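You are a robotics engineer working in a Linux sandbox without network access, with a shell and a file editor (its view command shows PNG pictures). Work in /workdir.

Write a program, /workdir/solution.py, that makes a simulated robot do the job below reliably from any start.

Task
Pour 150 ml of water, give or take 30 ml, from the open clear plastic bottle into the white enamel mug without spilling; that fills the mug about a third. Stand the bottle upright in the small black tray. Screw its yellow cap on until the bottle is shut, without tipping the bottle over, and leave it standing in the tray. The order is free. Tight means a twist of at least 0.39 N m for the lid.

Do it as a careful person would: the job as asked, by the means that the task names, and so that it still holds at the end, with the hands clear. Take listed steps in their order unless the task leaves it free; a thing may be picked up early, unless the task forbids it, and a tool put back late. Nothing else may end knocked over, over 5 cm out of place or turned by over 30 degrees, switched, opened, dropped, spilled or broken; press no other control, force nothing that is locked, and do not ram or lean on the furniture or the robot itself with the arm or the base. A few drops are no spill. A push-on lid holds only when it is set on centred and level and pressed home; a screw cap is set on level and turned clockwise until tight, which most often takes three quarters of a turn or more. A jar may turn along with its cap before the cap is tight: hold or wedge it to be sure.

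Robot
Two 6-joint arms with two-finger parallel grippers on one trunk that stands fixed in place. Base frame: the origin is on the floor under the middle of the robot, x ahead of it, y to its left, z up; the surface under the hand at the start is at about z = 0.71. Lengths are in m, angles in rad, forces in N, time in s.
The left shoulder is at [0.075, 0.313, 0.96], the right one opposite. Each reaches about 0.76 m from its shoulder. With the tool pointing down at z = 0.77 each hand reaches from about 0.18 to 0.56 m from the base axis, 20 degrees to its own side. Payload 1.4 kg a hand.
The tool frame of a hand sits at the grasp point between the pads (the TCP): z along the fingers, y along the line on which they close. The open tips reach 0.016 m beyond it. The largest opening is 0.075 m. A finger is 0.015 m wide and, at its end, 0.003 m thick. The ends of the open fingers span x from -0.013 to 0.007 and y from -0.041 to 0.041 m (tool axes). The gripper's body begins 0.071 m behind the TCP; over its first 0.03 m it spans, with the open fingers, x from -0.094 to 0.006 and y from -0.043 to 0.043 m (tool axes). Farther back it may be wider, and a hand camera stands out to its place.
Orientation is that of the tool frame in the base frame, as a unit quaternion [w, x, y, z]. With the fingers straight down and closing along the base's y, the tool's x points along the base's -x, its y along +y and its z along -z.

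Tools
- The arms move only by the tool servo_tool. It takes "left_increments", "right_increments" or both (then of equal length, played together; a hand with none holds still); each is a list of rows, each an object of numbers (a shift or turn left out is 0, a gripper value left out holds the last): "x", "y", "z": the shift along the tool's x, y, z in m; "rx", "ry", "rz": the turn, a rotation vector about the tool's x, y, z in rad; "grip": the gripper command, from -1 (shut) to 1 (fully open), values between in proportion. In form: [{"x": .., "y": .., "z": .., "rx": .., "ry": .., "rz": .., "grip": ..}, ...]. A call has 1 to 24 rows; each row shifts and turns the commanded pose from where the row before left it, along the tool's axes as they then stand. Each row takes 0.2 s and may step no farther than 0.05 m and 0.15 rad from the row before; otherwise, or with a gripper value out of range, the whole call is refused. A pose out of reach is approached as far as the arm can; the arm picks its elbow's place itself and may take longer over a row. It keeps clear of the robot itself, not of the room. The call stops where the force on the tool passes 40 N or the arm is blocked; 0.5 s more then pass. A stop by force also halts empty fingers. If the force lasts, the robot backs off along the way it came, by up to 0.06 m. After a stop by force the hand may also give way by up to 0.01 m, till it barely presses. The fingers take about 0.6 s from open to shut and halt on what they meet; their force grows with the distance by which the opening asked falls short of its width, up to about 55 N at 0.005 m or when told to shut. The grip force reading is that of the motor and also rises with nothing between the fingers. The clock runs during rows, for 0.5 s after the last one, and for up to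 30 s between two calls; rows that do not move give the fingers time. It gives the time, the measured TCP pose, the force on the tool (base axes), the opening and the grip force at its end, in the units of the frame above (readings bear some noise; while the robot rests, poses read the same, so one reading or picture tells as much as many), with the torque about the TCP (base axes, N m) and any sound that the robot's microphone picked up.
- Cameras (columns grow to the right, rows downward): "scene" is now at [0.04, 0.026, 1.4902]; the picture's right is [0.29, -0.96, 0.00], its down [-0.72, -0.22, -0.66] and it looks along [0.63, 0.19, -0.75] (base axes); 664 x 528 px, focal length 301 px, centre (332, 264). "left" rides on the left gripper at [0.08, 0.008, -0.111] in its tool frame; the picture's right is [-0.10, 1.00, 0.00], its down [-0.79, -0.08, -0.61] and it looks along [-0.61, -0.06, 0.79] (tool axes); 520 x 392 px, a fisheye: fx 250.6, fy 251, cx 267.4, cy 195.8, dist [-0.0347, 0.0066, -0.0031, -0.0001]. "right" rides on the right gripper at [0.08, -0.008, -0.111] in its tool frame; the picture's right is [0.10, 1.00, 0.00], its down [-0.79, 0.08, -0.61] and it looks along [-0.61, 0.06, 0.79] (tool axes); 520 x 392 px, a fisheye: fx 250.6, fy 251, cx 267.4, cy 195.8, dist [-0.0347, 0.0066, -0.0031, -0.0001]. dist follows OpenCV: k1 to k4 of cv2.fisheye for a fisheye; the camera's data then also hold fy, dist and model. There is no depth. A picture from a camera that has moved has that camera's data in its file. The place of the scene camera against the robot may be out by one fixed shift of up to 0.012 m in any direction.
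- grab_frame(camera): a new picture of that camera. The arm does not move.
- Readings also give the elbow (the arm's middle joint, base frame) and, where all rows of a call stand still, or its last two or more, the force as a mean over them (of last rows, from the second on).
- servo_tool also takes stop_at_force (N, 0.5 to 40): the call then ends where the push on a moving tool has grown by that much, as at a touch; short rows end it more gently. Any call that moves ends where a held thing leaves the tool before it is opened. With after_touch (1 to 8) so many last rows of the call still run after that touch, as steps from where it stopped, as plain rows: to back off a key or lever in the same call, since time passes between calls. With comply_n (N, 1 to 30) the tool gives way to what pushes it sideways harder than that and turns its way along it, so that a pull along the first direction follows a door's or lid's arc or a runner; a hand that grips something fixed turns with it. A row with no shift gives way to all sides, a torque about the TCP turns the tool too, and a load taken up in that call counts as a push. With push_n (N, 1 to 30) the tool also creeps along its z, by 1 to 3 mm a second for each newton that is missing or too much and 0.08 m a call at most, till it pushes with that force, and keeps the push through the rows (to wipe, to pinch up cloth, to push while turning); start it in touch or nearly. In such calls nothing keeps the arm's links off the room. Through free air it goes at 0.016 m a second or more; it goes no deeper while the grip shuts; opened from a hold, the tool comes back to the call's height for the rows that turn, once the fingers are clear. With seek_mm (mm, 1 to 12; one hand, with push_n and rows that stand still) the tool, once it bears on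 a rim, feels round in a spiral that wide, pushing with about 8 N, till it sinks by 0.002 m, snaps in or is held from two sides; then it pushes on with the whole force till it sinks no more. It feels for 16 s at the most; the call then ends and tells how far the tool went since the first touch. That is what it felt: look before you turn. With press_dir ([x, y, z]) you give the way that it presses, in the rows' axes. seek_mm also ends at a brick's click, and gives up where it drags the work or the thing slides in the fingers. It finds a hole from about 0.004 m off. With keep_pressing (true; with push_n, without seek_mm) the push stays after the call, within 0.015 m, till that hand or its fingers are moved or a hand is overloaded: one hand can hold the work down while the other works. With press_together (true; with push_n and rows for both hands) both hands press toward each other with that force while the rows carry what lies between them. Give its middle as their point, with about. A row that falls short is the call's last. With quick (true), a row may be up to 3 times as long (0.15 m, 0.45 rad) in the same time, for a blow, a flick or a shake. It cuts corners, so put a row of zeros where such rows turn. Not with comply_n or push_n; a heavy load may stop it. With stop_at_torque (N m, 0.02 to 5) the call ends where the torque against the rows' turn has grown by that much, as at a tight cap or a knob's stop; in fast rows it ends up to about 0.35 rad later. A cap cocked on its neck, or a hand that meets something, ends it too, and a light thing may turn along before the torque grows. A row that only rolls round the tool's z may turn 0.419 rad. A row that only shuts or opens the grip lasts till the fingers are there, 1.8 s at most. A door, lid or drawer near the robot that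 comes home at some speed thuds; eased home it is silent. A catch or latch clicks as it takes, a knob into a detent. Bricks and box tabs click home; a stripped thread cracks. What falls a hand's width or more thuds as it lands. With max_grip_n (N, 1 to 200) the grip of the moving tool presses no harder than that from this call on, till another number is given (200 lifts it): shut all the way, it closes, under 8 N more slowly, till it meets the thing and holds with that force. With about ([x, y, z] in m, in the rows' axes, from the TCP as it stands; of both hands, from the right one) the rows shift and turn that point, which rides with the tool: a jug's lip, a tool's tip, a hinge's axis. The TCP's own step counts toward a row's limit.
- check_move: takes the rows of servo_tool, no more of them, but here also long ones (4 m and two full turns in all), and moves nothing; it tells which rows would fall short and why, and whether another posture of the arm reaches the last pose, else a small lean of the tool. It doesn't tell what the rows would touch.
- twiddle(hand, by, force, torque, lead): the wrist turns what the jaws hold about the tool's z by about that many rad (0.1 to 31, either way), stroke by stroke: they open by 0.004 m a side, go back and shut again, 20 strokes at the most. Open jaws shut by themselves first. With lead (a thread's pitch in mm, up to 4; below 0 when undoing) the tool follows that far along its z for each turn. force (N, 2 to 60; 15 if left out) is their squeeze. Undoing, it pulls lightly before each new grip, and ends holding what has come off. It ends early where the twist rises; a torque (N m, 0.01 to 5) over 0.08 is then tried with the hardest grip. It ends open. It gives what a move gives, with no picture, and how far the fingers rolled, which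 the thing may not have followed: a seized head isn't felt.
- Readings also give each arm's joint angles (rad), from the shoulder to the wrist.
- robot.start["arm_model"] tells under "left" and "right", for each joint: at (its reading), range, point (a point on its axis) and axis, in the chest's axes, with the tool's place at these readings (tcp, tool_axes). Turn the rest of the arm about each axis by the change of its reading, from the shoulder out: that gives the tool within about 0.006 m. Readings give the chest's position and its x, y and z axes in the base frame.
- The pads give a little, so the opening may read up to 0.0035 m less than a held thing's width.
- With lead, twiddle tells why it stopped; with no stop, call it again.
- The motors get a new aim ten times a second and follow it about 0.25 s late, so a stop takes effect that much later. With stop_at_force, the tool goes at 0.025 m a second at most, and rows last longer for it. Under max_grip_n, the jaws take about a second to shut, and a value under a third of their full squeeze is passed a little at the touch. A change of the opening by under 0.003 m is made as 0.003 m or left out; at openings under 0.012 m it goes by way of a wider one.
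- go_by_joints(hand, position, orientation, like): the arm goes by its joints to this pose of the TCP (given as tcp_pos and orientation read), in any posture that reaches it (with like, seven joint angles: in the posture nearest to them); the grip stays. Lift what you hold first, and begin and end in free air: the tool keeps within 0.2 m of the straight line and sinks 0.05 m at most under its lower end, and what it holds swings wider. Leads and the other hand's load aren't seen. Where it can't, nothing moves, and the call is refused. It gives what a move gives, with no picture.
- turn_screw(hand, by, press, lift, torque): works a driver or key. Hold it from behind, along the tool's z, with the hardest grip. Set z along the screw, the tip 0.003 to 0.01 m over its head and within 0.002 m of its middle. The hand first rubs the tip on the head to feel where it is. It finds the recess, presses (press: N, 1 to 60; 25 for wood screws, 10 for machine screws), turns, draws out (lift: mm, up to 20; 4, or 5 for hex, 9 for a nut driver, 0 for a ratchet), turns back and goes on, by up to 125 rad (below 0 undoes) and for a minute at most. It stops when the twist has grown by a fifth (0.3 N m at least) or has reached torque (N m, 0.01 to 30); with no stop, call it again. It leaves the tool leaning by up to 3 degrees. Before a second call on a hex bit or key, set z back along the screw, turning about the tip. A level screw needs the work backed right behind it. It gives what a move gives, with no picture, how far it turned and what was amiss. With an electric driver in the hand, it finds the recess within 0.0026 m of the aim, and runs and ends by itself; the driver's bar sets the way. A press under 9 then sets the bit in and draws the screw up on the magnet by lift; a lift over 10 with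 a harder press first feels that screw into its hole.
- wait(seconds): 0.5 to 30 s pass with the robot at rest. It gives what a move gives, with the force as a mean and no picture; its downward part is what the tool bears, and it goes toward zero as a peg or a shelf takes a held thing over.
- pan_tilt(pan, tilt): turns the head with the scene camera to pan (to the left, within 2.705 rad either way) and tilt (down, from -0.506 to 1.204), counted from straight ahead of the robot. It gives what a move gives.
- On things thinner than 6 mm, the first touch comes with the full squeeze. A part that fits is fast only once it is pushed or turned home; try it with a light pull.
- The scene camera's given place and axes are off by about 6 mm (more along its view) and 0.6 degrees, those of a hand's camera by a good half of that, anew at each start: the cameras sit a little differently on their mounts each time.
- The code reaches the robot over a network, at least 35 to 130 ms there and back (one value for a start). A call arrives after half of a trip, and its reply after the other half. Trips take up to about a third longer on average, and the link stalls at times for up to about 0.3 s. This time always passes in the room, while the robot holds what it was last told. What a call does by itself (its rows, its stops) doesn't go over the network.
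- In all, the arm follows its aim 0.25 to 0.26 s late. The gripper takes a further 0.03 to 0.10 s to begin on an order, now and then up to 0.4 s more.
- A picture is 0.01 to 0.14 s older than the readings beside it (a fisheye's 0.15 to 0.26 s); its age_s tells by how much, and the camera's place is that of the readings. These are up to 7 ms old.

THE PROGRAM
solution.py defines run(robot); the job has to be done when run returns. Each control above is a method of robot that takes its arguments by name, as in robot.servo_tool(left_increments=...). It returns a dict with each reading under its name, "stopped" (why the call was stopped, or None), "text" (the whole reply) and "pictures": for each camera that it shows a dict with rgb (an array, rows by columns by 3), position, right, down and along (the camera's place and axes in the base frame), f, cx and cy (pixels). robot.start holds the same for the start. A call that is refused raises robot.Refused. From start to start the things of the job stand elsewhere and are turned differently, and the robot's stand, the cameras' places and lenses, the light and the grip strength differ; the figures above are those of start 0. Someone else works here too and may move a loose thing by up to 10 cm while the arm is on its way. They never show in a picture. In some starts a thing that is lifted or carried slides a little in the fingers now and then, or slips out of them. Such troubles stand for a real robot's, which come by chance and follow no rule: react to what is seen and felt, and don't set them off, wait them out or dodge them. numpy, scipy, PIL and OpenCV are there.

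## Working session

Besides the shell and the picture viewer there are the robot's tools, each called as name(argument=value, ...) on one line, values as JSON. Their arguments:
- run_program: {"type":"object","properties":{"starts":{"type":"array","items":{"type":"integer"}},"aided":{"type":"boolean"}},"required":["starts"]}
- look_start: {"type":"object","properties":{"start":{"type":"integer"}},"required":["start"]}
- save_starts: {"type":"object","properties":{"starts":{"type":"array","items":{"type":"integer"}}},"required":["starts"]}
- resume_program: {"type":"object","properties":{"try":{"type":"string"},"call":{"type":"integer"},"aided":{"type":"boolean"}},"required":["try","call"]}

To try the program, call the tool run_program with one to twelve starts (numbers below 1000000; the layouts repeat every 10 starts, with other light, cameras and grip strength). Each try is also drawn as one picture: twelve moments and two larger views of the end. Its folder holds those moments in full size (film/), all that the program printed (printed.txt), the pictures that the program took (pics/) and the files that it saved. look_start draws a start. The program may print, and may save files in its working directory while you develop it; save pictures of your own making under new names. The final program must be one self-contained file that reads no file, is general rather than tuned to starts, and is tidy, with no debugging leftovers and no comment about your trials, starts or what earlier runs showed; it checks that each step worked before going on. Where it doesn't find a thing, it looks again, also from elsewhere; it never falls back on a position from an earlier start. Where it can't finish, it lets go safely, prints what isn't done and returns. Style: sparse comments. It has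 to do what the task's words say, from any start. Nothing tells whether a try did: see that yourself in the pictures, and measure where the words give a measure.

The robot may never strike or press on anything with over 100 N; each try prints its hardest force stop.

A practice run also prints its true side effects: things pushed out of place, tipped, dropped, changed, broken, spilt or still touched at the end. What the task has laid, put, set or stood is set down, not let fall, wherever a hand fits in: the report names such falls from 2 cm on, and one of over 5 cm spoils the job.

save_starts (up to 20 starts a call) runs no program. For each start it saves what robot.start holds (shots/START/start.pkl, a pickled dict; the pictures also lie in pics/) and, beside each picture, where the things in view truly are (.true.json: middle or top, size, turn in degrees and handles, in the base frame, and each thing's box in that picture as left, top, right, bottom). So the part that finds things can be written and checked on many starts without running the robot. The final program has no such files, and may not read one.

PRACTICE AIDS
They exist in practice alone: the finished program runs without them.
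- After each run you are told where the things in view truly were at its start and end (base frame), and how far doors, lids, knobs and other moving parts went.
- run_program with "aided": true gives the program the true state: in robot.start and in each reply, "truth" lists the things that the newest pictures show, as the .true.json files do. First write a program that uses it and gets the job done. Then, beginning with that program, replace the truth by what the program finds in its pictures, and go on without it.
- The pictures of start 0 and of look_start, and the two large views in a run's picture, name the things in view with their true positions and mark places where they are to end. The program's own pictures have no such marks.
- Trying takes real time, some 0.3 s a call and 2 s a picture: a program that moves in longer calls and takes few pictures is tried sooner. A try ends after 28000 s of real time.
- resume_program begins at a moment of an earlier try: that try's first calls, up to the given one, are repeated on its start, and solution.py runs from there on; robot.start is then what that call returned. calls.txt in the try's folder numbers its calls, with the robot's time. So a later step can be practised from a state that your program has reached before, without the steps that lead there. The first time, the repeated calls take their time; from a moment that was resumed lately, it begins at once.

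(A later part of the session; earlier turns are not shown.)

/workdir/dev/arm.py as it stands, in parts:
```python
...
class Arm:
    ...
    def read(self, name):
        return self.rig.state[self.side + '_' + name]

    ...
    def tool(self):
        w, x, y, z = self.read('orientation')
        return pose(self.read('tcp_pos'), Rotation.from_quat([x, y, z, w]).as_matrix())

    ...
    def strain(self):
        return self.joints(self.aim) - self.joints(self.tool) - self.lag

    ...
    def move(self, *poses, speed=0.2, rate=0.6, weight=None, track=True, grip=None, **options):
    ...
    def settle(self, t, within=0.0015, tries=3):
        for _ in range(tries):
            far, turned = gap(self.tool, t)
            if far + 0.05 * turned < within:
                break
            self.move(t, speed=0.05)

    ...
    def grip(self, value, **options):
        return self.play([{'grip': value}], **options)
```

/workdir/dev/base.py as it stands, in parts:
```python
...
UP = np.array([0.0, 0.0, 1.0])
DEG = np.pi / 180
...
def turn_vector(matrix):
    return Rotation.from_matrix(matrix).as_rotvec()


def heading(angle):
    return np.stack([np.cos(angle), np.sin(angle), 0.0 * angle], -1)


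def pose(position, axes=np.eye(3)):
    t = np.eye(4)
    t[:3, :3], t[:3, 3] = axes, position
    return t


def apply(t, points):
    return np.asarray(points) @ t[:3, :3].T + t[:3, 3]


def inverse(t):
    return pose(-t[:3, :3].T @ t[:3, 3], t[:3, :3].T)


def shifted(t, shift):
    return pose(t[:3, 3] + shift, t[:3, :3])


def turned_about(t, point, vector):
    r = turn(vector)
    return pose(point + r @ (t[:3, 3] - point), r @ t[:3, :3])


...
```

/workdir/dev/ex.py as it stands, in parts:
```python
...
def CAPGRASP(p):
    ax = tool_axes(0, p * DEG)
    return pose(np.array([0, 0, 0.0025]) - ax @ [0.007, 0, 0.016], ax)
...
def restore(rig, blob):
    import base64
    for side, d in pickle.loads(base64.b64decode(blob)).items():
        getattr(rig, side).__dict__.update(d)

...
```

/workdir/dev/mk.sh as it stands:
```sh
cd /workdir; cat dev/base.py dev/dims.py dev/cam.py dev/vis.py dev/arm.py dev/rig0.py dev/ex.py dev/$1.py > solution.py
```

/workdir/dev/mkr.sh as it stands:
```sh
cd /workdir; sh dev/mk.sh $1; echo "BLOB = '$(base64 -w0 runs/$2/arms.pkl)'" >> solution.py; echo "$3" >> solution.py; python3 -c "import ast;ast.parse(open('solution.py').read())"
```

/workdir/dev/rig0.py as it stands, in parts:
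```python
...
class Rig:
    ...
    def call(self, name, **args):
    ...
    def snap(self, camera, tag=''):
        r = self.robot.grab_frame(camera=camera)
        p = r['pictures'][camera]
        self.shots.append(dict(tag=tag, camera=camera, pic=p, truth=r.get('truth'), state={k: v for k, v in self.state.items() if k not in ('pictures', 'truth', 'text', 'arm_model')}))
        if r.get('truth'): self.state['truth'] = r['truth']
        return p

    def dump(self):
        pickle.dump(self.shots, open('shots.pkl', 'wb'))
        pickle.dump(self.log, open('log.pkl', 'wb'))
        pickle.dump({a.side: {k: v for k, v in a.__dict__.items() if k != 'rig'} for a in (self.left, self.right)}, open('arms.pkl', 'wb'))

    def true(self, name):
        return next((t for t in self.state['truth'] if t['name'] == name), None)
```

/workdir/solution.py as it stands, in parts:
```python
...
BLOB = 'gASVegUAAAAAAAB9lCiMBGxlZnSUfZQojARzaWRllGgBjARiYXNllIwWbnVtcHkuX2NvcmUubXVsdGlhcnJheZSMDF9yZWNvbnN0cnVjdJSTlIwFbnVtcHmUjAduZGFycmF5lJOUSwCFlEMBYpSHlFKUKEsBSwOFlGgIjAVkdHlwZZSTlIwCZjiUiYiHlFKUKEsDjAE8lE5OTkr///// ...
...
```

resume_program(try="012_start0", call=72, aided=true)

```text
start 0: the program ran to its end; ended at 112 s after 57 calls; force stops 0; side effects: water bottle is still touched; water bottle/cap is still touched; picture: runs/013_start0/film.png
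truly, at the start (base frame, m): water bottle middle [0.539, 0.193, 0.816], turned -158.0 degrees; enamel mug middle [0.624, -0.088, 0.75], turned -89.0 degrees; small tray middle [0.489, -0.07, 0.725], turned 99.0 degrees; scrap scale tare button middle [0.429, -0.32, 0.729], slid to -0.0 (shut 0.0, open 0.002); scrap scale middle [0.515, -0.265, 0.719], turned -90.0 degrees; finished copper bundle middle [0.5, -0.46, 0.737], turned -105.0 degrees; copper bin middle [0.52, -0.455, 0.752], turned -90.0 degrees; finished copper bundle middle [0.585, -0.45, 0.737], turned -80.0 degrees; copper wire ball middle [0.421, 0.487, 0.728], turned -62.0 degrees; plain winding frame middle [0.5, 0.581, 0.791], turned -53.0 degrees; plastic bin middle [0.52, -0.625, 0.752], turned -90.0 degrees; nearly stripped stator middle [0.533, 0.606, 0.791], turned -53.0 degrees; pliers handle middle [0.769, -0.212, 0.721], turned to 0.0 degrees (shut 0.0, open 32.0); copper wire middle [0.557, 0.544, 0.771]; terminal winding frame middle [0.566, 0.631, 0.792], turned -53.0 degrees; lid middle [0.62, 0.03, 0.716], turned -90.0 degrees
truly, at the end (base frame, m): water bottle middle [0.479, -0.063, 0.82], turned -157.0 degrees; enamel mug middle [0.624, -0.088, 0.75], turned -89.0 degrees; small tray middle [0.489, -0.069, 0.725], turned 99.0 degrees; lid middle [0.479, -0.062, 0.925], turned 90.0 degrees; scrap scale middle [0.515, -0.265, 0.719], turned -90.0 degrees; scrap scale tare button middle [0.429, -0.32, 0.729], slid to -0.0 (shut 0.0, open 0.002); pliers handle middle [0.769, -0.212, 0.721], turned to 0.0 degrees (shut 0.0, open 32.0); combination pliers middle [0.815, -0.222, 0.72], turned -138.0 degrees; spring clip middle [0.813, 0.158, 0.726], turned -60.0 degrees; copper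 bin middle [0.52, -0.455, 0.752], turned -90.0 degrees; basin middle [0.542, -0.252, 0.419], turned -90.0 degrees
truly, parts that move: scrap scale tare button slides from 0 (shut) to 2 (open) mm: -0 at the start, -0 to -0 on the way, -0 at the end; pliers handle turns from 0 (shut) to 32 (open) degrees: 0 at the start, 0 to 0 on the way, 0 at the end
] L[-0.77  1.47 -3.78 -0.39 -0.29 -0.15] R0.20 T -0.06 0.02 w 0.0304 | lid ([0.479, -0.063, 0.926], -149.0, 0) ([0.479, -0.062, 0.82], -157.0, 0)
turn20   z 0.9402 err [-0. -1.  1.] [-0.3 -0.2  0. ] L[ 2.64 -2.03 -1.84  0.6   0.69 -0.04] R0.20 T 0.12 -0.04 w 0.0304 | lid ([0.479, -0.063, 0.926], -169.0, 0) ([0.479, -0.063, 0.821], -157.0, 0)
turn40   z 0.9402 err [-1. -2.  1.] [-0.5 -0.  -0.2] L[ 6.62 -4.22 -0.12  1.43  1.56 -0.46] R0.26 T 0.12 -0.06 w 0.0304 | lid ([0.479, -0.063, 0.926], 171.0, 0) ([0.479, -0.063, 0.821], -157.0, 0)
turn60   z 0.9410 err [-3. -3.  2.] [-0.4  0.3 -0.4] L[ 2.26 -0.61 -2.57  0.32  0.4  -0.23] R0.25 T 0.09 -0.03 w 0.0304 | lid ([0.479, -0.063, 0.926], 151.0, 0) ([0.479, -0.063, 0.821], -157.0, 0)
open     z 0.9427 err [-2. -2.  2.] [-0.2  0.  -0.4] L[-6.84  4.58 -3.61 -1.54 -1.58  0.87] R0.26 T 0.02 -0.03 w 0.0454 | lid ([0.48, -0.063, 0.926], 150.0, 0) ([0.479, -0.063, 0.821], -157.0, 0)
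back     z 0.9420 err [ 0. -1.  1.] [ 0.1 -0.1  0.3] L[ 0.88 -0.53 -0.18  0.06  0.12 -0.05] R0.22 T -0.07 -0.06 w 0.0454 | lid ([0.479, -0.063, 0.926], 151.0, 0) ([0.479, -0.063, 0.82], -157.0, 0)
grip     z 0.9408 err [-0. -1. -0.] [ 0.3 -0.1  0.2] L[ 0.63 -0.25 -3.05  0.    0.08 -0.05] R0.17 T -0.05 0.04 w 0.0301 | lid ([0.479, -0.063, 0.926], 151.0, 0) ([0.479, -0.063, 0.82], -157.0, 0)
turn20   z 0.9415 err [ 0. -1.  1.] [-0.4 -0.4  0.4] L[ 5.91 -4.35 -0.05  1.3   1.59 -0.16] R0.24 T 0.09 -0.01 w 0.0301 | lid ([0.479, -0.063, 0.926], 131.0, 0) ([0.479, -0.063, 0.821], -157.0, 0)
turn40   z 0.9420 err [-1. -3.  1.] [-0.3  0.  -0.2] L[-2.28  2.21 -4.19 -0.55 -0.59  0.14] R0.20 T 0.13 -0.08 w 0.0301 | lid ([0.479, -0.063, 0.925], 110.0, 0) ([0.479, -0.063, 0.821], -157.0, 0)
turn60   z 0.9425 err [-3. -3.  2.] [-0.4  0.3 -0.5] L[-2.46  2.15 -4.56 -0.62 -0.64  0.35] R0.21 T 0.1 0.02 w 0.0301 | lid ([0.479, -0.063, 0.925], 90.0, 0) ([0.479, -0.063, 0.821], -157.0, 0)
open     z 0.9432 err [-1. -1.  1.] [-0.   0.2 -0.3] L[-16.45   9.66  -7.72  -3.37  -3.72   2.03] R0.21 T 0.02 -0.06 w 0.0451 | lid ([0.479, -0.063, 0.925], 90.0, 0) ([0.479, -0.063, 0.821], -157.0, 0)
back     z 0.9426 err [-0.  1.  0.] [0.3 0.2 0.1] L[-1.28  1.   -1.13 -0.31 -0.43 -0.03] R0.22 T -0.06 -0.05 w 0.0451 | lid ([0.479, -0.063, 0.925], 90.0, 0) ([0.479, -0.063, 0.82], -157.0, 0)
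grip     z 0.9416 err [-2.  1. -1.] [0.6 0.2 0.2] L[-1.84  2.57 -4.64 -0.68 -0.66 -0.21] R0.28 T 0.0 0.03 w 0.0301 | lid ([0.479, -0.062, 0.925], 90.0, 0) ([0.479, -0.063, 0.82], -157.0, 0)
```

```bash
cd /workdir; head -12 runs/013_start0/printed.txt | cut -c1-250
```

```text
start    z 0.9767 err [ 2. -0.  2.] [ 0.  -0.1  0.2] L[-15.12  15.14 -10.31  -3.76  -4.58  -0.93] R0.25 T 0.05 0.0 w 0.0306 | lid ([0.484, -0.073, 0.966], -88.0, 1) ([0.479, -0.063, 0.821], -157.0, 0)
hover    z 0.9566 err [ 0.  1. -0.] [ 0.1  0.1 -0.1] L[-4.59  4.08 -2.15 -1.02 -1.28 -0.22] R0.30 T 0.04 0.0 w 0.0306 | lid ([0.48, -0.061, 0.945], -88.0, 1) ([0.479, -0.063, 0.821], -157.0, 0)
near     z 0.9450 err [-0.  0. -4.] [-0.2  0.   0.2] L[ 3.46 -3.9   3.53  1.06  1.25  0.25] R0.29 T 0.01 -0.02 w 0.0306 | lid ([0.48, -0.062, 0.934], -88.0, 1) ([0.479, -0.063, 0.821], -157.0, 0)
touch    z 0.9443 err [-0. -2.  4.] [-0.3 -0.3  0. ] L[-4.31  4.65 -2.86 -1.14 -1.33 -0.31] R0.36 T -0.03 0.02 w 0.0306 | lid ([0.481, -0.063, 0.934], -88.0, 1) ([0.479, -0.063, 0.82], -157.0, 0)
press    z 0.9432 err [-0. -2.  7.] [-0.5 -0.5  0.1] L[-4.09  4.68 -6.54 -1.2  -1.38 -0.35] R0.30 T -0.06 0.04 w 0.0306 | lid ([0.481, -0.063, 0.933], -88.0, 2) ([0.48, -0.063, 0.82], -157.0, 0)
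turn20   z 0.9383 err [-1.  0. -5.] [0.1 0.5 0.3] L[ 1.3  -0.9  -1.11  0.41  0.45 -0.08] R0.23 T 0.11 -0.06 w 0.0306 | lid ([0.479, -0.063, 0.927], -108.0, 0) ([0.479, -0.063, 0.821], -157.0, 0)
turn40   z 0.9383 err [-2. -1. -5.] [ 0.   0.5 -0.1] L[ 5.35 -3.37  0.57  1.26  1.35 -0.4 ] R0.24 T 0.1 -0.05 w 0.0306 | lid ([0.479, -0.063, 0.927], -128.0, 0) ([0.479, -0.063, 0.82], -157.0, 0)
turn60   z 0.9392 err [-4. -1. -4.] [ 0.1  0.6 -0.3] L[17.38 -9.31  5.33  3.41  3.86 -2.03] R0.21 T 0.09 -0.05 w 0.0306 | lid ([0.479, -0.062, 0.926], -148.0, 0) ([0.479, -0.062, 0.82], -157.0, 0)
open     z 0.9402 err [-2. -2.  1.] [-0.3 -0.3 -0.3] L[16.09 -8.57  6.9   3.1   3.59 -1.89] R0.22 T -0.01 -0.07 w 0.0445 | lid ([0.479, -0.062, 0.926], -149.0, 0) ([0.479, -0.062, 0.82], -157.0, 0)
back     z 0.9399 err [-1.  0.  1.] [ 0.1 -0.3 -0.1] L[ 4.77 -4.26  2.18  1.    1.36  0.24] R0.22 T -0.06 -0.04 w 0.0445 | lid ([0.479, -0.062, 0.926], -149.0, 0) ([0.479, -0.062, 0.82], -157.0, 0)
grip     z 0.9394 err [-1.  0.  0.] [ 0.3 -0.1  0.1] L[-0.77  1.47 -3.78 -0.39 -0.29 -0.15] R0.20 T -0.06 0.02 w 0.0304 | lid ([0.479, -0.063, 0.926], -149.0, 0) ([0.479, -0.062, 0.82], -157.0, 0)
turn20   z 0.9402 err [-0. -1.  1.] [-0.3 -0.2  0. ] L[ 2.64 -2.03 -1.84  0.6   0.69 -0.04] R0.20 T 0.12 -0.04 w 0.0304 | lid ([0.479, -0.063, 0.926], -169.0, 0) ([0.479, -0.063, 0.821], -157.0, 0)
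```

```bash
cd /workdir; tail -2 runs/013_start0/calls.txt; cat >> dev/ex.py <<'EOF'

def st(rig, tag):
    L, R = rig.left, rig.right
    rig.snap('left', tag)
    c, b = rig.true('lid'), rig.true('water bottle')
    p = L.tool[:3, 3]
    f = lambda v, n=0: ' '.join(f'{x:.{n}f}' for x in v)
    print(f"{tag:7s} z {p[2]:.4f} e {f((p - L.goal[:3, 3]) * 1000)} r {f(turn_vector(L.tool[:3, :3] @ L.goal[:3, :3].T) / DEG, 1)} sL {f(L.strain() * 1000)} sR {f(R.strain()[[0, 4]] * 1000)} T {L.read('wrist_torque')[2]} {R.read('wrist_torque')[2]} w {L.read('gripper_width')}",
          '| lid', c and (f(np.array(c['centre']) * 1000), c['yaw'], c['tilt']), b and (f(np.array(b['centre']) * 1000), b['yaw'], b['tilt']))
EOF
cat > dev/e9.py <<'EOF'

def run(robot):
    rig = Rig(robot); restore(rig, BLOB)
    L, R = rig.left, rig.right
    try:
        st(rig, 'start')
        home = L.goal
        axis = apply(home, inverse(CAPGRASP(50))[:3, 3])
        for stroke in range(STROKES):
            for a in (15, 30, 45, 60):
                L.move(*[turned_about(home, axis, -x * DEG * UP) for x in (a - 10, a - 5, a)], rate=0.45, track=False); st(rig, f'turn{a}')
            L.move(pose(L.tool[:3, 3], L.tool[:3, :3]), weight=0, track=False)
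            L.grip(0.2); st(rig, 'open')
            home = shifted(home, -0.0005 * UP)
            L.move(*[turned_about(home, axis, -x * DEG * UP) for x in (50, 40, 30, 20, 10, 0)], rate=0.7); L.settle(home)
            L.grip(-1, max_grip_n=30); L.move(home, weight=-1, track=False); st(rig, 'grip')
    finally:
        rig.dump()
EOF
sh dev/mkr.sh e9 013_start0 "STROKES=5"
```

```text
128 111.8 s servo_tool
129 111.8 s grab_frame
```

resume_program(try="013_start0", call=129, aided=true)

```text
start 0: the program ran to its end; ended at 190 s after 87 calls; force stops 0; side effects: water bottle is still touched; water bottle/cap is still touched; picture: runs/014_start0/film.png
truly, at the start (base frame, m): water bottle middle [0.539, 0.193, 0.816], turned -158.0 degrees; enamel mug middle [0.624, -0.088, 0.75], turned -89.0 degrees; small tray middle [0.489, -0.07, 0.725], turned 99.0 degrees; scrap scale tare button middle [0.429, -0.32, 0.729], slid to -0.0 (shut 0.0, open 0.002); scrap scale middle [0.515, -0.265, 0.719], turned -90.0 degrees; finished copper bundle middle [0.5, -0.46, 0.737], turned -105.0 degrees; copper bin middle [0.52, -0.455, 0.752], turned -90.0 degrees; finished copper bundle middle [0.585, -0.45, 0.737], turned -80.0 degrees; copper wire ball middle [0.421, 0.487, 0.728], turned -62.0 degrees; plain winding frame middle [0.5, 0.581, 0.791], turned -53.0 degrees; plastic bin middle [0.52, -0.625, 0.752], turned -90.0 degrees; nearly stripped stator middle [0.533, 0.606, 0.791], turned -53.0 degrees; pliers handle middle [0.769, -0.212, 0.721], turned to 0.0 degrees (shut 0.0, open 32.0); copper wire middle [0.557, 0.544, 0.771]; terminal winding frame middle [0.566, 0.631, 0.792], turned -53.0 degrees; lid middle [0.62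, 0.03, 0.716], turned -90.0 degrees
truly, at the end (base frame, m): water bottle middle [0.477, -0.058, 0.821], turned -154.0 degrees; enamel mug middle [0.624, -0.088, 0.75], turned -89.0 degrees; small tray middle [0.487, -0.069, 0.725], turned 100.0 degrees; lid middle [0.475, -0.058, 0.924], turned 4.0 degrees; scrap scale middle [0.515, -0.265, 0.719], turned -90.0 degrees; pliers handle middle [0.769, -0.212, 0.721], turned to 0.0 degrees (shut 0.0, open 32.0); combination pliers middle [0.815, -0.222, 0.72], turned -138.0 degrees; spring clip middle [0.813, 0.158, 0.726], turned -60.0 degrees; copper bin middle [0.52, -0.455, 0.752], turned -90.0 degrees
truly, parts that move: scrap scale tare button slides from 0 (shut) to 2 (open) mm: -0 at the start, -0 to -0 on the way, -0 at the end; pliers handle turns from 0 (shut) to 32 (open) degrees: 0 at the start, 0 to 0 on the way, 0 at the end
 -0.3 -0.1 sL 2 1 18 -14 -1 -2 sR -12 16 T 0.01 -0.03 w 0.0449 | lid ('478 -56 925', 3.0, 2) ('478 -59 821', -156.0, 2)
grip    z 0.9372 e 0 4 -4 r 1.2 0.0 0.2 sL -3 4 4 -1 -22 -6 sR -10 13 T -0.01 -0.06 w 0.0303 | lid ('477 -58 924', 3.0, 1) ('478 -59 821', -156.0, 1)
turn15  z 0.9378 e 4 0 -3 r -0.1 -0.4 2.1 sL 0 -2 8 22 -30 28 sR -12 26 T 0.44 -0.27 w 0.0294 | lid ('479 -60 924', 2.0, 0) ('479 -60 821', -156.0, 0)
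turn30  z 0.9391 e 4 -2 -2 r 0.1 -1.0 0.4 sL 3 2 3 30 -16 1 sR -14 22 T 0.18 -0.15 w 0.026 | lid ('478 -56 924', 3.0, 1) ('478 -58 821', -156.0, 1)
   TEXT stopped in row 3 (left hand): the held thing left the tool; the commanded pose is now the measured one
STOPPED left stopped in row 3 (left hand): the held thing left the tool; the commanded pose is now the measured one
turn45  z 0.9465 e 0 0 0 r 0.0 0.0 0.0 sL 0 8 5 10 3 -0 sR -15 13 T 0.01 -0.02 w 0.0 | lid ('477 -54 925', 3.0, 2) ('477 -57 821', -155.0, 2)
turn60  z 0.9451 e 0 -6 4 r -1.0 -1.1 -0.5 sL 8 17 -6 36 8 2 sR -16 16 T 0.13 -0.1 w 0.0 | lid ('477 -54 925', 3.0, 2) ('477 -57 821', -155.0, 2)
open    z 0.9437 e -1 -2 -1 r -0.4 0.1 -0.2 sL 2 0 -9 12 6 2 sR -16 16 T 0.0 0.02 w 0.0449 | lid ('477 -54 925', 3.0, 2) ('477 -57 821', -155.0, 2)
grip    z 0.9393 e -1 3 -1 r 0.9 0.2 0.3 sL -3 0 5 -6 -14 -3 sR -14 10 T -0.06 -0.01 w 0.0298 | lid ('476 -57 924', 4.0, 1) ('477 -58 821', -155.0, 1)
turn15  z 0.9395 e 4 0 -1 r 0.0 -1.1 0.8 sL -0 5 -7 35 -20 3 sR -15 17 T 0.18 -0.15 w 0.0267 | lid ('477 -58 924', 3.0, 1) ('477 -58 821', -155.0, 1)
   TEXT stopped in row 3 (left hand): the held thing left the tool; the commanded pose is now the measured one
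STOPPED left stopped in row 3 (left hand): the held thing left the tool; the commanded pose is now the measured one
turn30  z 0.9471 e 0 0 0 r 0.0 0.0 0.0 sL -0 8 5 11 1 -0 sR -17 13 T -0.01 0.01 w 0.0 | lid ('476 -56 924', 4.0, 1) ('477 -58 821', -155.0, 1)
turn45  z 0.9460 e 3 -4 5 r -1.1 -1.5 -0.4 sL 3 19 -6 42 6 -4 sR -17 13 T 0.05 -0.03 w 0.0 | lid ('475 -56 924', 4.0, 1) ('477 -57 821', -154.0, 1)
turn60  z 0.9465 e 2 -5 6 r -1.3 -1.1 -0.7 sL 2 13 9 25 16 -6 sR -17 13 T 0.11 -0.08 w 0.0 | lid ('475 -56 924', 4.0, 1) ('477 -57 821', -154.0, 1)
open    z 0.9503 e -0 -2 4 r -0.4 -0.4 -0.5 sL 2 1 9 -3 4 -5 sR -17 13 T 0.03 0.03 w 0.0449 | lid ('475 -56 924', 4.0, 1) ('477 -57 821', -154.0, 1)
grip    z 0.9371 e -0 2 -3 r 0.7 -0.2 -0.4 sL -2 8 -5 14 -8 -8 sR -17 15 T 0.01 -0.01 w 0.0299 | lid ('475 -58 924', 4.0, 1) ('477 -58 821', -154.0, 1)
```

```bash
cd /workdir; head -18 runs/014_start0/printed.txt | cut -c1-250
```

```text
start   z 0.9414 e -2 0 -1 r 0.6 0.2 0.2 sL 3 22 21 22 -11 0 sR -3 8 T -0.04 0.02 w 0.0301 | lid ('479 -62 925', 90.0, 0) ('479 -63 820', -157.0, 0)
turn15  z 0.9420 e -1 -0 -1 r 0.2 -0.0 -0.0 sL 2 24 14 35 -3 -2 sR -2 7 T 0.14 0.01 w 0.0301 | lid ('479 -63 925', 74.0, 0) ('479 -63 821', -157.0, 0)
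turn30  z 0.9428 e -1 -1 0 r 0.1 0.2 0.1 sL 2 22 20 26 2 3 sR -2 6 T 0.14 -0.01 w 0.0301 | lid ('480 -63 925', 60.0, 0) ('479 -63 821', -157.0, 0)
turn45  z 0.9431 e -2 -1 1 r 0.1 0.4 0.0 sL 4 22 22 19 9 5 sR -2 6 T 0.11 -0.1 w 0.0301 | lid ('479 -63 925', 44.0, 0) ('479 -63 820', -157.0, 0)
turn60  z 0.9435 e -3 -2 1 r -0.1 0.3 -0.5 sL 4 23 18 14 20 -3 sR -3 9 T 0.09 -0.04 w 0.0301 | lid ('480 -63 924', 29.0, 0) ('479 -63 821', -157.0, 0)
open    z 0.9447 e -1 -2 1 r -0.0 0.0 -0.4 sL 4 -5 14 -10 2 -4 sR -2 6 T 0.06 -0.05 w 0.0451 | lid ('480 -63 924', 29.0, 0) ('479 -63 821', -157.0, 0)
grip    z 0.9405 e -0 -0 -2 r 0.4 0.2 0.3 sL 1 6 13 3 -7 2 sR -3 7 T -0.02 -0.02 w 0.0303 | lid ('479 -63 924', 29.0, 0) ('479 -63 820', -157.0, 0)
turn15  z 0.9411 e 1 -1 -1 r -0.2 -0.0 1.3 sL 3 5 9 15 -14 20 sR -3 11 T 0.39 -0.23 w 0.0303 | lid ('480 -64 924', 15.0, 0) ('480 -63 821', -157.0, 0)
turn30  z 0.9406 e 1 -2 -1 r -0.5 0.6 2.8 sL 5 3 7 20 -22 50 sR -4 16 T 0.67 -0.46 w 0.0303 | lid ('480 -63 924', 5.0, 0) ('480 -63 821', -157.0, 0)
turn45  z 0.9423 e 1 -6 0 r -0.7 -0.6 -0.2 sL 8 3 7 31 4 6 sR -4 15 T 0.17 -0.17 w 0.0272 | lid ('480 -62 924', 5.0, 0) ('480 -62 821', -157.0, 0)
   TEXT stopped in row 3 (left hand): the held thing left the tool; the commanded pose is now the measured one
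STOPPED left stopped in row 3 (left hand): the held thing left the tool; the commanded pose is now the measured one
turn60  z 0.9494 e 0 0 0 r 0.0 0.0 0.0 sL 0 8 5 9 5 -0 sR -6 12 T -0.04 -0.02 w 0.0 | lid ('479 -60 924', 6.0, 1) ('479 -61 821', -156.0, 1)
open    z 0.9513 e -1 -0 2 r 0.1 -0.1 -0.0 sL 2 -0 8 -8 -3 -1 sR -6 12 T 0.01 -0.02 w 0.0445 | lid ('479 -60 924', 6.0, 1) ('479 -61 821', -156.0, 1)
grip    z 0.9365 e -2 2 -5 r 0.5 -0.0 0.2 sL 1 9 -7 7 -12 -1 sR -5 10 T -0.06 -0.05 w 0.0303 | lid ('479 -61 924', 6.0, 1) ('479 -62 821', -156.0, 1)
turn15  z 0.9361 e 2 0 -5 r -0.4 0.1 3.5 sL 3 -0 -2 24 -37 53 sR -6 26 T 0.74 -0.51 w 0.0304 | lid ('481 -62 924', 1.0, 1) ('480 -62 821', -157.0, 1)
turn30  z 0.9366 e 3 -2 -5 r -0.4 0.4 3.2 sL 4 -6 9 26 -30 54 sR -7 24 T 0.76 -0.61 w 0.0303 | lid ('480 -60 924', 1.0, 1) ('479 -61 821', -157.0, 1)
turn45  z 0.9380 e 2 -5 -4 r 0.1 -0.6 -0.0 sL 9 -8 16 23 -8 2 sR -9 21 T 0.19 -0.2 w 0.027 | lid ('479 -58 924', 2.0, 1) ('479 -60 821', -156.0, 1)
```

```bash
cd /workdir; cat > dev/e10.py <<'EOF'

def run(robot):
    rig = Rig(robot); restore(rig, BLOB)
    L, R = rig.left, rig.right
    try:
        st(rig, 'start')
        c, b = np.array(rig.true('lid')['centre']), np.array(rig.true('water bottle')['centre'])
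        T0 = shifted(pose(L.tool[:3, 3], L.goal[:3, :3]), (b - c) * [1, 1, 0] + [-.0005, -.001, -0.022])
        az = np.arctan2(T0[1, 2], T0[0, 2])
        for fore, side in OFFS:
            T = shifted(T0, 0.001 * (fore * heading(az) + side * heading(az + np.pi / 2)))
            L.move(shifted(T, 0.012 * UP), speed=0.05, weight=0); L.move(T, speed=0.03); L.settle(T, 0.001, 2)
            print('---', fore, side)
            rig.call('wait', seconds=0.5); st(rig, 'hover')
            L.move(shifted(T, -0.012 * UP), speed=0.02); rig.call('wait', seconds=0.5); st(rig, 'touch')
            L.move(shifted(T, -0.012 * UP), speed=0.02, track=False, weight=-3); rig.call('wait', seconds=0.5); st(rig, 'press')
            axis = apply(L.goal, inverse(CAPGRASP(50))[:3, 3]); home = L.goal
            if rig.true('lid')['centre'][2] > 0.93:
                L.move(*[turned_about(home, axis, x * DEG * UP) for x in (5, 10, 15)], rate=0.45, track=False); rig.call('wait', seconds=0.5); st(rig, 'ccw')
                L.move(*[turned_about(home, axis, x * DEG * UP) for x in (10, 5, 0)], rate=0.45, track=False); rig.call('wait', seconds=0.5); st(rig, 'cw')
            L.move(L.goal, weight=0, track=False)
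            L.move(shifted(L.goal, 0.025 * UP), speed=0.05, track=False); st(rig, 'off')
    finally:
        rig.dump()
EOF
sh dev/mkr.sh e10 012_start0 "OFFS=[(4,0),(-4,0),(0,3),(0,-3),(2.5,0),(-2.5,0),(0,0)]"
```

```text
(no output)
```

resume_program(try="012_start0", call=72, aided=true)

```text
start 0: the program ran to its end; ended at 160 s after 124 calls; force stops 0; side effects: water bottle is still touched; water bottle/cap is still touched; picture: runs/015_start0/film.png
truly, at the start (base frame, m): water bottle middle [0.539, 0.193, 0.816], turned -158.0 degrees; enamel mug middle [0.624, -0.088, 0.75], turned -89.0 degrees; small tray middle [0.489, -0.07, 0.725], turned 99.0 degrees; scrap scale tare button middle [0.429, -0.32, 0.729], slid to -0.0 (shut 0.0, open 0.002); scrap scale middle [0.515, -0.265, 0.719], turned -90.0 degrees; finished copper bundle middle [0.5, -0.46, 0.737], turned -105.0 degrees; copper bin middle [0.52, -0.455, 0.752], turned -90.0 degrees; finished copper bundle middle [0.585, -0.45, 0.737], turned -80.0 degrees; copper wire ball middle [0.421, 0.487, 0.728], turned -62.0 degrees; plain winding frame middle [0.5, 0.581, 0.791], turned -53.0 degrees; plastic bin middle [0.52, -0.625, 0.752], turned -90.0 degrees; nearly stripped stator middle [0.533, 0.606, 0.791], turned -53.0 degrees; pliers handle middle [0.769, -0.212, 0.721], turned to 0.0 degrees (shut 0.0, open 32.0); copper wire middle [0.557, 0.544, 0.771]; terminal winding frame middle [0.566, 0.631, 0.792], turned -53.0 degrees; lid middle [0.62, 0.03, 0.716], turned -90.0 degrees
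truly, at the end (base frame, m): water bottle middle [0.475, -0.059, 0.821], turned -154.0 degrees; enamel mug middle [0.624, -0.088, 0.75], turned -89.0 degrees; small tray middle [0.489, -0.069, 0.725], turned 99.0 degrees; lid middle [0.483, -0.064, 0.959], turned -86.0 degrees; scrap scale middle [0.515, -0.265, 0.719], turned -90.0 degrees; pliers handle middle [0.769, -0.212, 0.721], turned to 0.0 degrees (shut 0.0, open 32.0); combination pliers middle [0.815, -0.222, 0.72], turned -138.0 degrees; spring clip middle [0.813, 0.158, 0.726], turned -60.0 degrees; copper bin middle [0.52, -0.455, 0.752], turned -90.0 degrees; finished copper bundle middle [0.5, -0.46, 0.737], turned -105.0 degrees; finished copper bundle middle [0.585, -0.45, 0.737], turned -80.0 degrees
truly, parts that move: scrap scale tare button slides from 0 (shut) to 2 (open) mm: -0 at the start, -0 to -0 on the way, -0 at the end; pliers handle turns from 0 (shut) to 32 (open) degrees: 0 at the start, 0 to 0 on the way, 0 at the end
-1 -1 -2 r 0.2 0.3 -0.3 sL -8 -3 -20 -32 -16 -15 sR -2 4 T 0.02 -0.04 w 0.0306 | lid ('479 -64 929', -88.0, 0) ('480 -63 823', -156.0, 0)
off     z 0.9516 e -1 2 -16 r 1.5 1.4 0.1 sL -6 -40 -34 -47 -13 -8 sR -2 -4 T -0.04 -0.04 w 0.0306 | lid ('478 -61 938', -87.0, 2) ('482 -60 832', -155.0, 2)
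--- 2.5 0
hover   z 0.9530 e -3 2 -2 r 0.6 0.6 -0.1 sL -2 -36 -41 -80 -10 -12 sR 1 -9 T -0.02 0.08 w 0.0306 | lid ('479 -60 940', -88.0, 2) ('483 -60 834', -155.0, 2)
touch   z 0.9456 e 1 -2 3 r -0.5 -0.2 -0.0 sL -2 -28 -27 -65 -3 -8 sR 1 16 T -0.06 0.02 w 0.0306 | lid ('483 -65 933', -88.0, 1) ('484 -66 827', -156.0, 1)
press   z 0.9417 e 0 -1 -1 r -0.5 0.2 -0.0 sL -2 -8 -19 -28 -6 -6 sR 1 15 T 0.02 -0.02 w 0.0306 | lid ('482 -64 930', -87.0, 1) ('482 -66 824', -156.0, 1)
off     z 0.9523 e -2 3 -15 r 0.9 1.8 0.1 sL -6 -39 -38 -48 4 -4 sR -4 3 T 0.02 -0.09 w 0.0306 | lid ('480 -60 940', -87.0, 1) ('483 -60 833', -155.0, 2)
--- -2.5 0
hover   z 0.9537 e -0 2 -1 r 0.4 0.0 0.0 sL -10 -44 -16 -59 -11 -5 sR -4 -3 T -0.01 -0.04 w 0.0306 | lid ('478 -58 940', -87.0, 2) ('482 -58 834', -154.0, 2)
touch   z 0.9438 e -1 -1 1 r -0.0 -0.2 -0.1 sL -7 -35 -15 -50 -11 -6 sR -4 1 T -0.02 -0.04 w 0.0306 | lid ('478 -60 931', -87.0, 1) ('479 -60 825', -155.0, 1)
press   z 0.9399 e -1 -1 -3 r -0.0 -0.1 -0.4 sL -6 -11 -16 -4 -13 -8 sR -5 -0 T -0.04 0.0 w 0.0306 | lid ('478 -60 928', -87.0, 1) ('477 -61 821', -154.0, 0)
off     z 0.9530 e -3 4 -15 r 1.4 1.2 -0.1 sL -6 -34 -42 -27 -9 -7 sR -5 -15 T 0.03 -0.07 w 0.0306 | lid ('476 -56 940', -87.0, 2) ('480 -55 834', -153.0, 2)
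--- 0 0
hover   z 0.9513 e -2 2 -3 r 0.5 0.6 -0.1 sL -6 -34 -26 -82 -4 -8 sR -4 -3 T -0.06 0.01 w 0.0306 | lid ('479 -59 937', -87.0, 1) ('481 -59 831', -154.0, 1)
touch   z 0.9462 e -0 -0 4 r -0.1 -0.4 0.0 sL -3 -21 -22 -69 -7 -7 sR -2 5 T -0.08 0.01 w 0.0306 | lid ('481 -61 933', -86.0, 1) ('481 -62 827', -155.0, 1)
press   z 0.9433 e -1 -1 1 r -0.1 -0.3 0.0 sL -2 1 -16 -29 -13 -5 sR -3 5 T -0.04 0.0 w 0.0308 | lid ('480 -62 931', -86.0, 1) ('480 -63 825', -155.0, 1)
ccw     z 0.9387 e -2 0 -4 r 0.1 0.3 -0.4 sL -1 16 -18 13 -7 -7 sR -2 2 T -0.06 0.03 w 0.0308 | lid ('479 -62 927', -72.0, 1) ('478 -63 821', -154.0, 1)
cw      z 0.9389 e 0 0 -4 r 0.1 0.1 0.3 sL -1 14 4 26 -10 3 sR -2 5 T 0.04 0.02 w 0.0308 | lid ('480 -63 927', -86.0, 1) ('478 -63 821', -155.0, 1)
off     z 0.9707 e 2 -1 3 r -0.3 -0.5 -0.1 sL -2 -6 7 -7 0 -4 sR -5 -5 T -0.02 -0.05 w 0.0308 | lid ('483 -64 959', -86.0, 2) ('475 -59 821', -154.0, 1)
```

```bash
cd /workdir; sed 's/ r .* T / T /' runs/015_start0/printed.txt | cut -c1-150
```

```text
start   z 0.9767 e 2 -0 2 T 0.05 0.0 w 0.0306 | lid ('484 -73 966', -88.0, 1) ('479 -63 821', -157.0, 0)
--- 4 0
hover   z 0.9534 e 0 2 -1 T 0.0 -0.01 w 0.0306 | lid ('482 -64 942', -88.0, 0) ('479 -63 821', -157.0, 0)
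touch   z 0.9456 e 0 -2 3 T -0.04 0.04 w 0.0306 | lid ('484 -66 934', -88.0, 1) ('479 -63 821', -157.0, 0)
press   z 0.9438 e -1 -1 1 T -0.07 0.02 w 0.0306 | lid ('483 -65 934', -88.0, 1) ('479 -63 821', -157.0, 0)
ccw     z 0.9435 e 1 2 1 T -0.05 0.0 w 0.0306 | lid ('485 -62 934', -73.0, 1) ('479 -63 821', -157.0, 0)
cw      z 0.9441 e 3 -1 1 T 0.06 -0.03 w 0.0306 | lid ('486 -67 934', -88.0, 1) ('479 -63 820', -157.0, 0)
off     z 0.9668 e 0 0 -1 T 0.02 0.01 w 0.0306 | lid ('483 -65 956', -88.0, 0) ('479 -63 821', -157.0, 0)
--- -4 0
hover   z 0.9565 e -1 -1 2 T 0.01 -0.05 w 0.0306 | lid ('475 -61 945', -88.0, 1) ('479 -63 821', -157.0, 0)
touch   z 0.9448 e 1 1 2 T 0.07 0.01 w 0.0306 | lid ('476 -61 934', -88.0, 1) ('479 -63 821', -157.0, 0)
press   z 0.9434 e 1 1 1 T 0.01 0.02 w 0.0306 | lid ('477 -61 933', -88.0, 1) ('479 -63 820', -157.0, 0)
ccw     z 0.9433 e 1 -1 1 T -0.05 -0.01 w 0.0306 | lid ('478 -63 933', -73.0, 1) ('479 -63 820', -157.0, 0)
cw      z 0.9374 e 2 -1 -5 T 0.13 -0.04 w 0.0306 | lid ('478 -62 927', -88.0, 0) ('479 -62 821', -157.0, 0)
off     z 0.9457 e -4 7 -22 T 0.07 -0.06 w 0.0306 | lid ('472 -53 933', -88.0, 1) ('474 -52 827', -154.0, 1)
--- 0 3
hover   z 0.9500 e -2 2 -5 T -0.06 0.06 w 0.0306 | lid ('477 -57 937', -88.0, 1) ('480 -57 831', -155.0, 1)
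touch   z 0.9453 e -0 -0 3 T -0.01 0.08 w 0.0306 | lid ('480 -60 933', -88.0, 1) ('481 -61 826', -156.0, 1)
press   z 0.9417 e -2 -1 -1 T -0.03 -0.07 w 0.0306 | lid ('480 -60 930', -88.0, 1) ('479 -61 824', -156.0, 1)
off     z 0.9533 e -3 3 -14 T -0.01 -0.1 w 0.0306 | lid ('477 -56 941', -88.0, 2) ('481 -56 834', -155.0, 2)
--- 0 -3
hover   z 0.9517 e -1 3 -3 T 0.0 0.08 w 0.0306 | lid ('479 -60 939', -88.0, 2) ('482 -59 832', -155.0, 2)
touch   z 0.9458 e -0 0 3 T 0.01 0.07 w 0.0306 | lid ('480 -63 933', -88.0, 1) ('481 -62 827', -156.0, 1)
press   z 0.9409 e -1 -1 -2 T 0.02 -0.04 w 0.0306 | lid ('479 -64 929', -88.0, 0) ('480 -63 823', -156.0, 0)
off     z 0.9516 e -1 2 -16 T -0.04 -0.04 w 0.0306 | lid ('478 -61 938', -87.0, 2) ('482 -60 832', -155.0, 2)
--- 2.5 0
hover   z 0.9530 e -3 2 -2 T -0.02 0.08 w 0.0306 | lid ('479 -60 940', -88.0, 2) ('483 -60 834', -155.0, 2)
touch   z 0.9456 e 1 -2 3 T -0.06 0.02 w 0.0306 | lid ('483 -65 933', -88.0, 1) ('484 -66 827', -156.0, 1)
press   z 0.9417 e 0 -1 -1 T 0.02 -0.02 w 0.0306 | lid ('482 -64 930', -87.0, 1) ('482 -66 824', -156.0, 1)
off     z 0.9523 e -2 3 -15 T 0.02 -0.09 w 0.0306 | lid ('480 -60 940', -87.0, 1) ('483 -60 833', -155.0, 2)
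--- -2.5 0
hover   z 0.9537 e -0 2 -1 T -0.01 -0.04 w 0.0306 | lid ('478 -58 940', -87.0, 2) ('482 -58 834', -154.0, 2)
touch   z 0.9438 e -1 -1 1 T -0.02 -0.04 w 0.0306 | lid ('478 -60 931', -87.0, 1) ('479 -60 825', -155.0, 1)
press   z 0.9399 e -1 -1 -3 T -0.04 0.0 w 0.0306 | lid ('478 -60 928', -87.0, 1) ('477 -61 821', -154.0, 0)
off     z 0.9530 e -3 4 -15 T 0.03 -0.07 w 0.0306 | lid ('476 -56 940', -87.0, 2) ('480 -55 834', -153.0, 2)
--- 0 0
hover   z 0.9513 e -2 2 -3 T -0.06 0.01 w 0.0306 | lid ('479 -59 937', -87.0, 1) ('481 -59 831', -154.0, 1)
touch   z 0.9462 e -0 -0 4 T -0.08 0.01 w 0.0306 | lid ('481 -61 933', -86.0, 1) ('481 -62 827', -155.0, 1)
press   z 0.9433 e -1 -1 1 T -0.04 0.0 w 0.0308 | lid ('480 -62 931', -86.0, 1) ('480 -63 825', -155.0, 1)
ccw     z 0.9387 e -2 0 -4 T -0.06 0.03 w 0.0308 | lid ('479 -62 927', -72.0, 1) ('478 -63 821', -154.0, 1)
cw      z 0.9389 e 0 0 -4 T 0.04 0.02 w 0.0308 | lid ('480 -63 927', -86.0, 1) ('478 -63 821', -155.0, 1)
off     z 0.9707 e 2 -1 3 T -0.02 -0.05 w 0.0308 | lid ('483 -64 959', -86.0, 2) ('475 -59 821', -154.0, 1)
```

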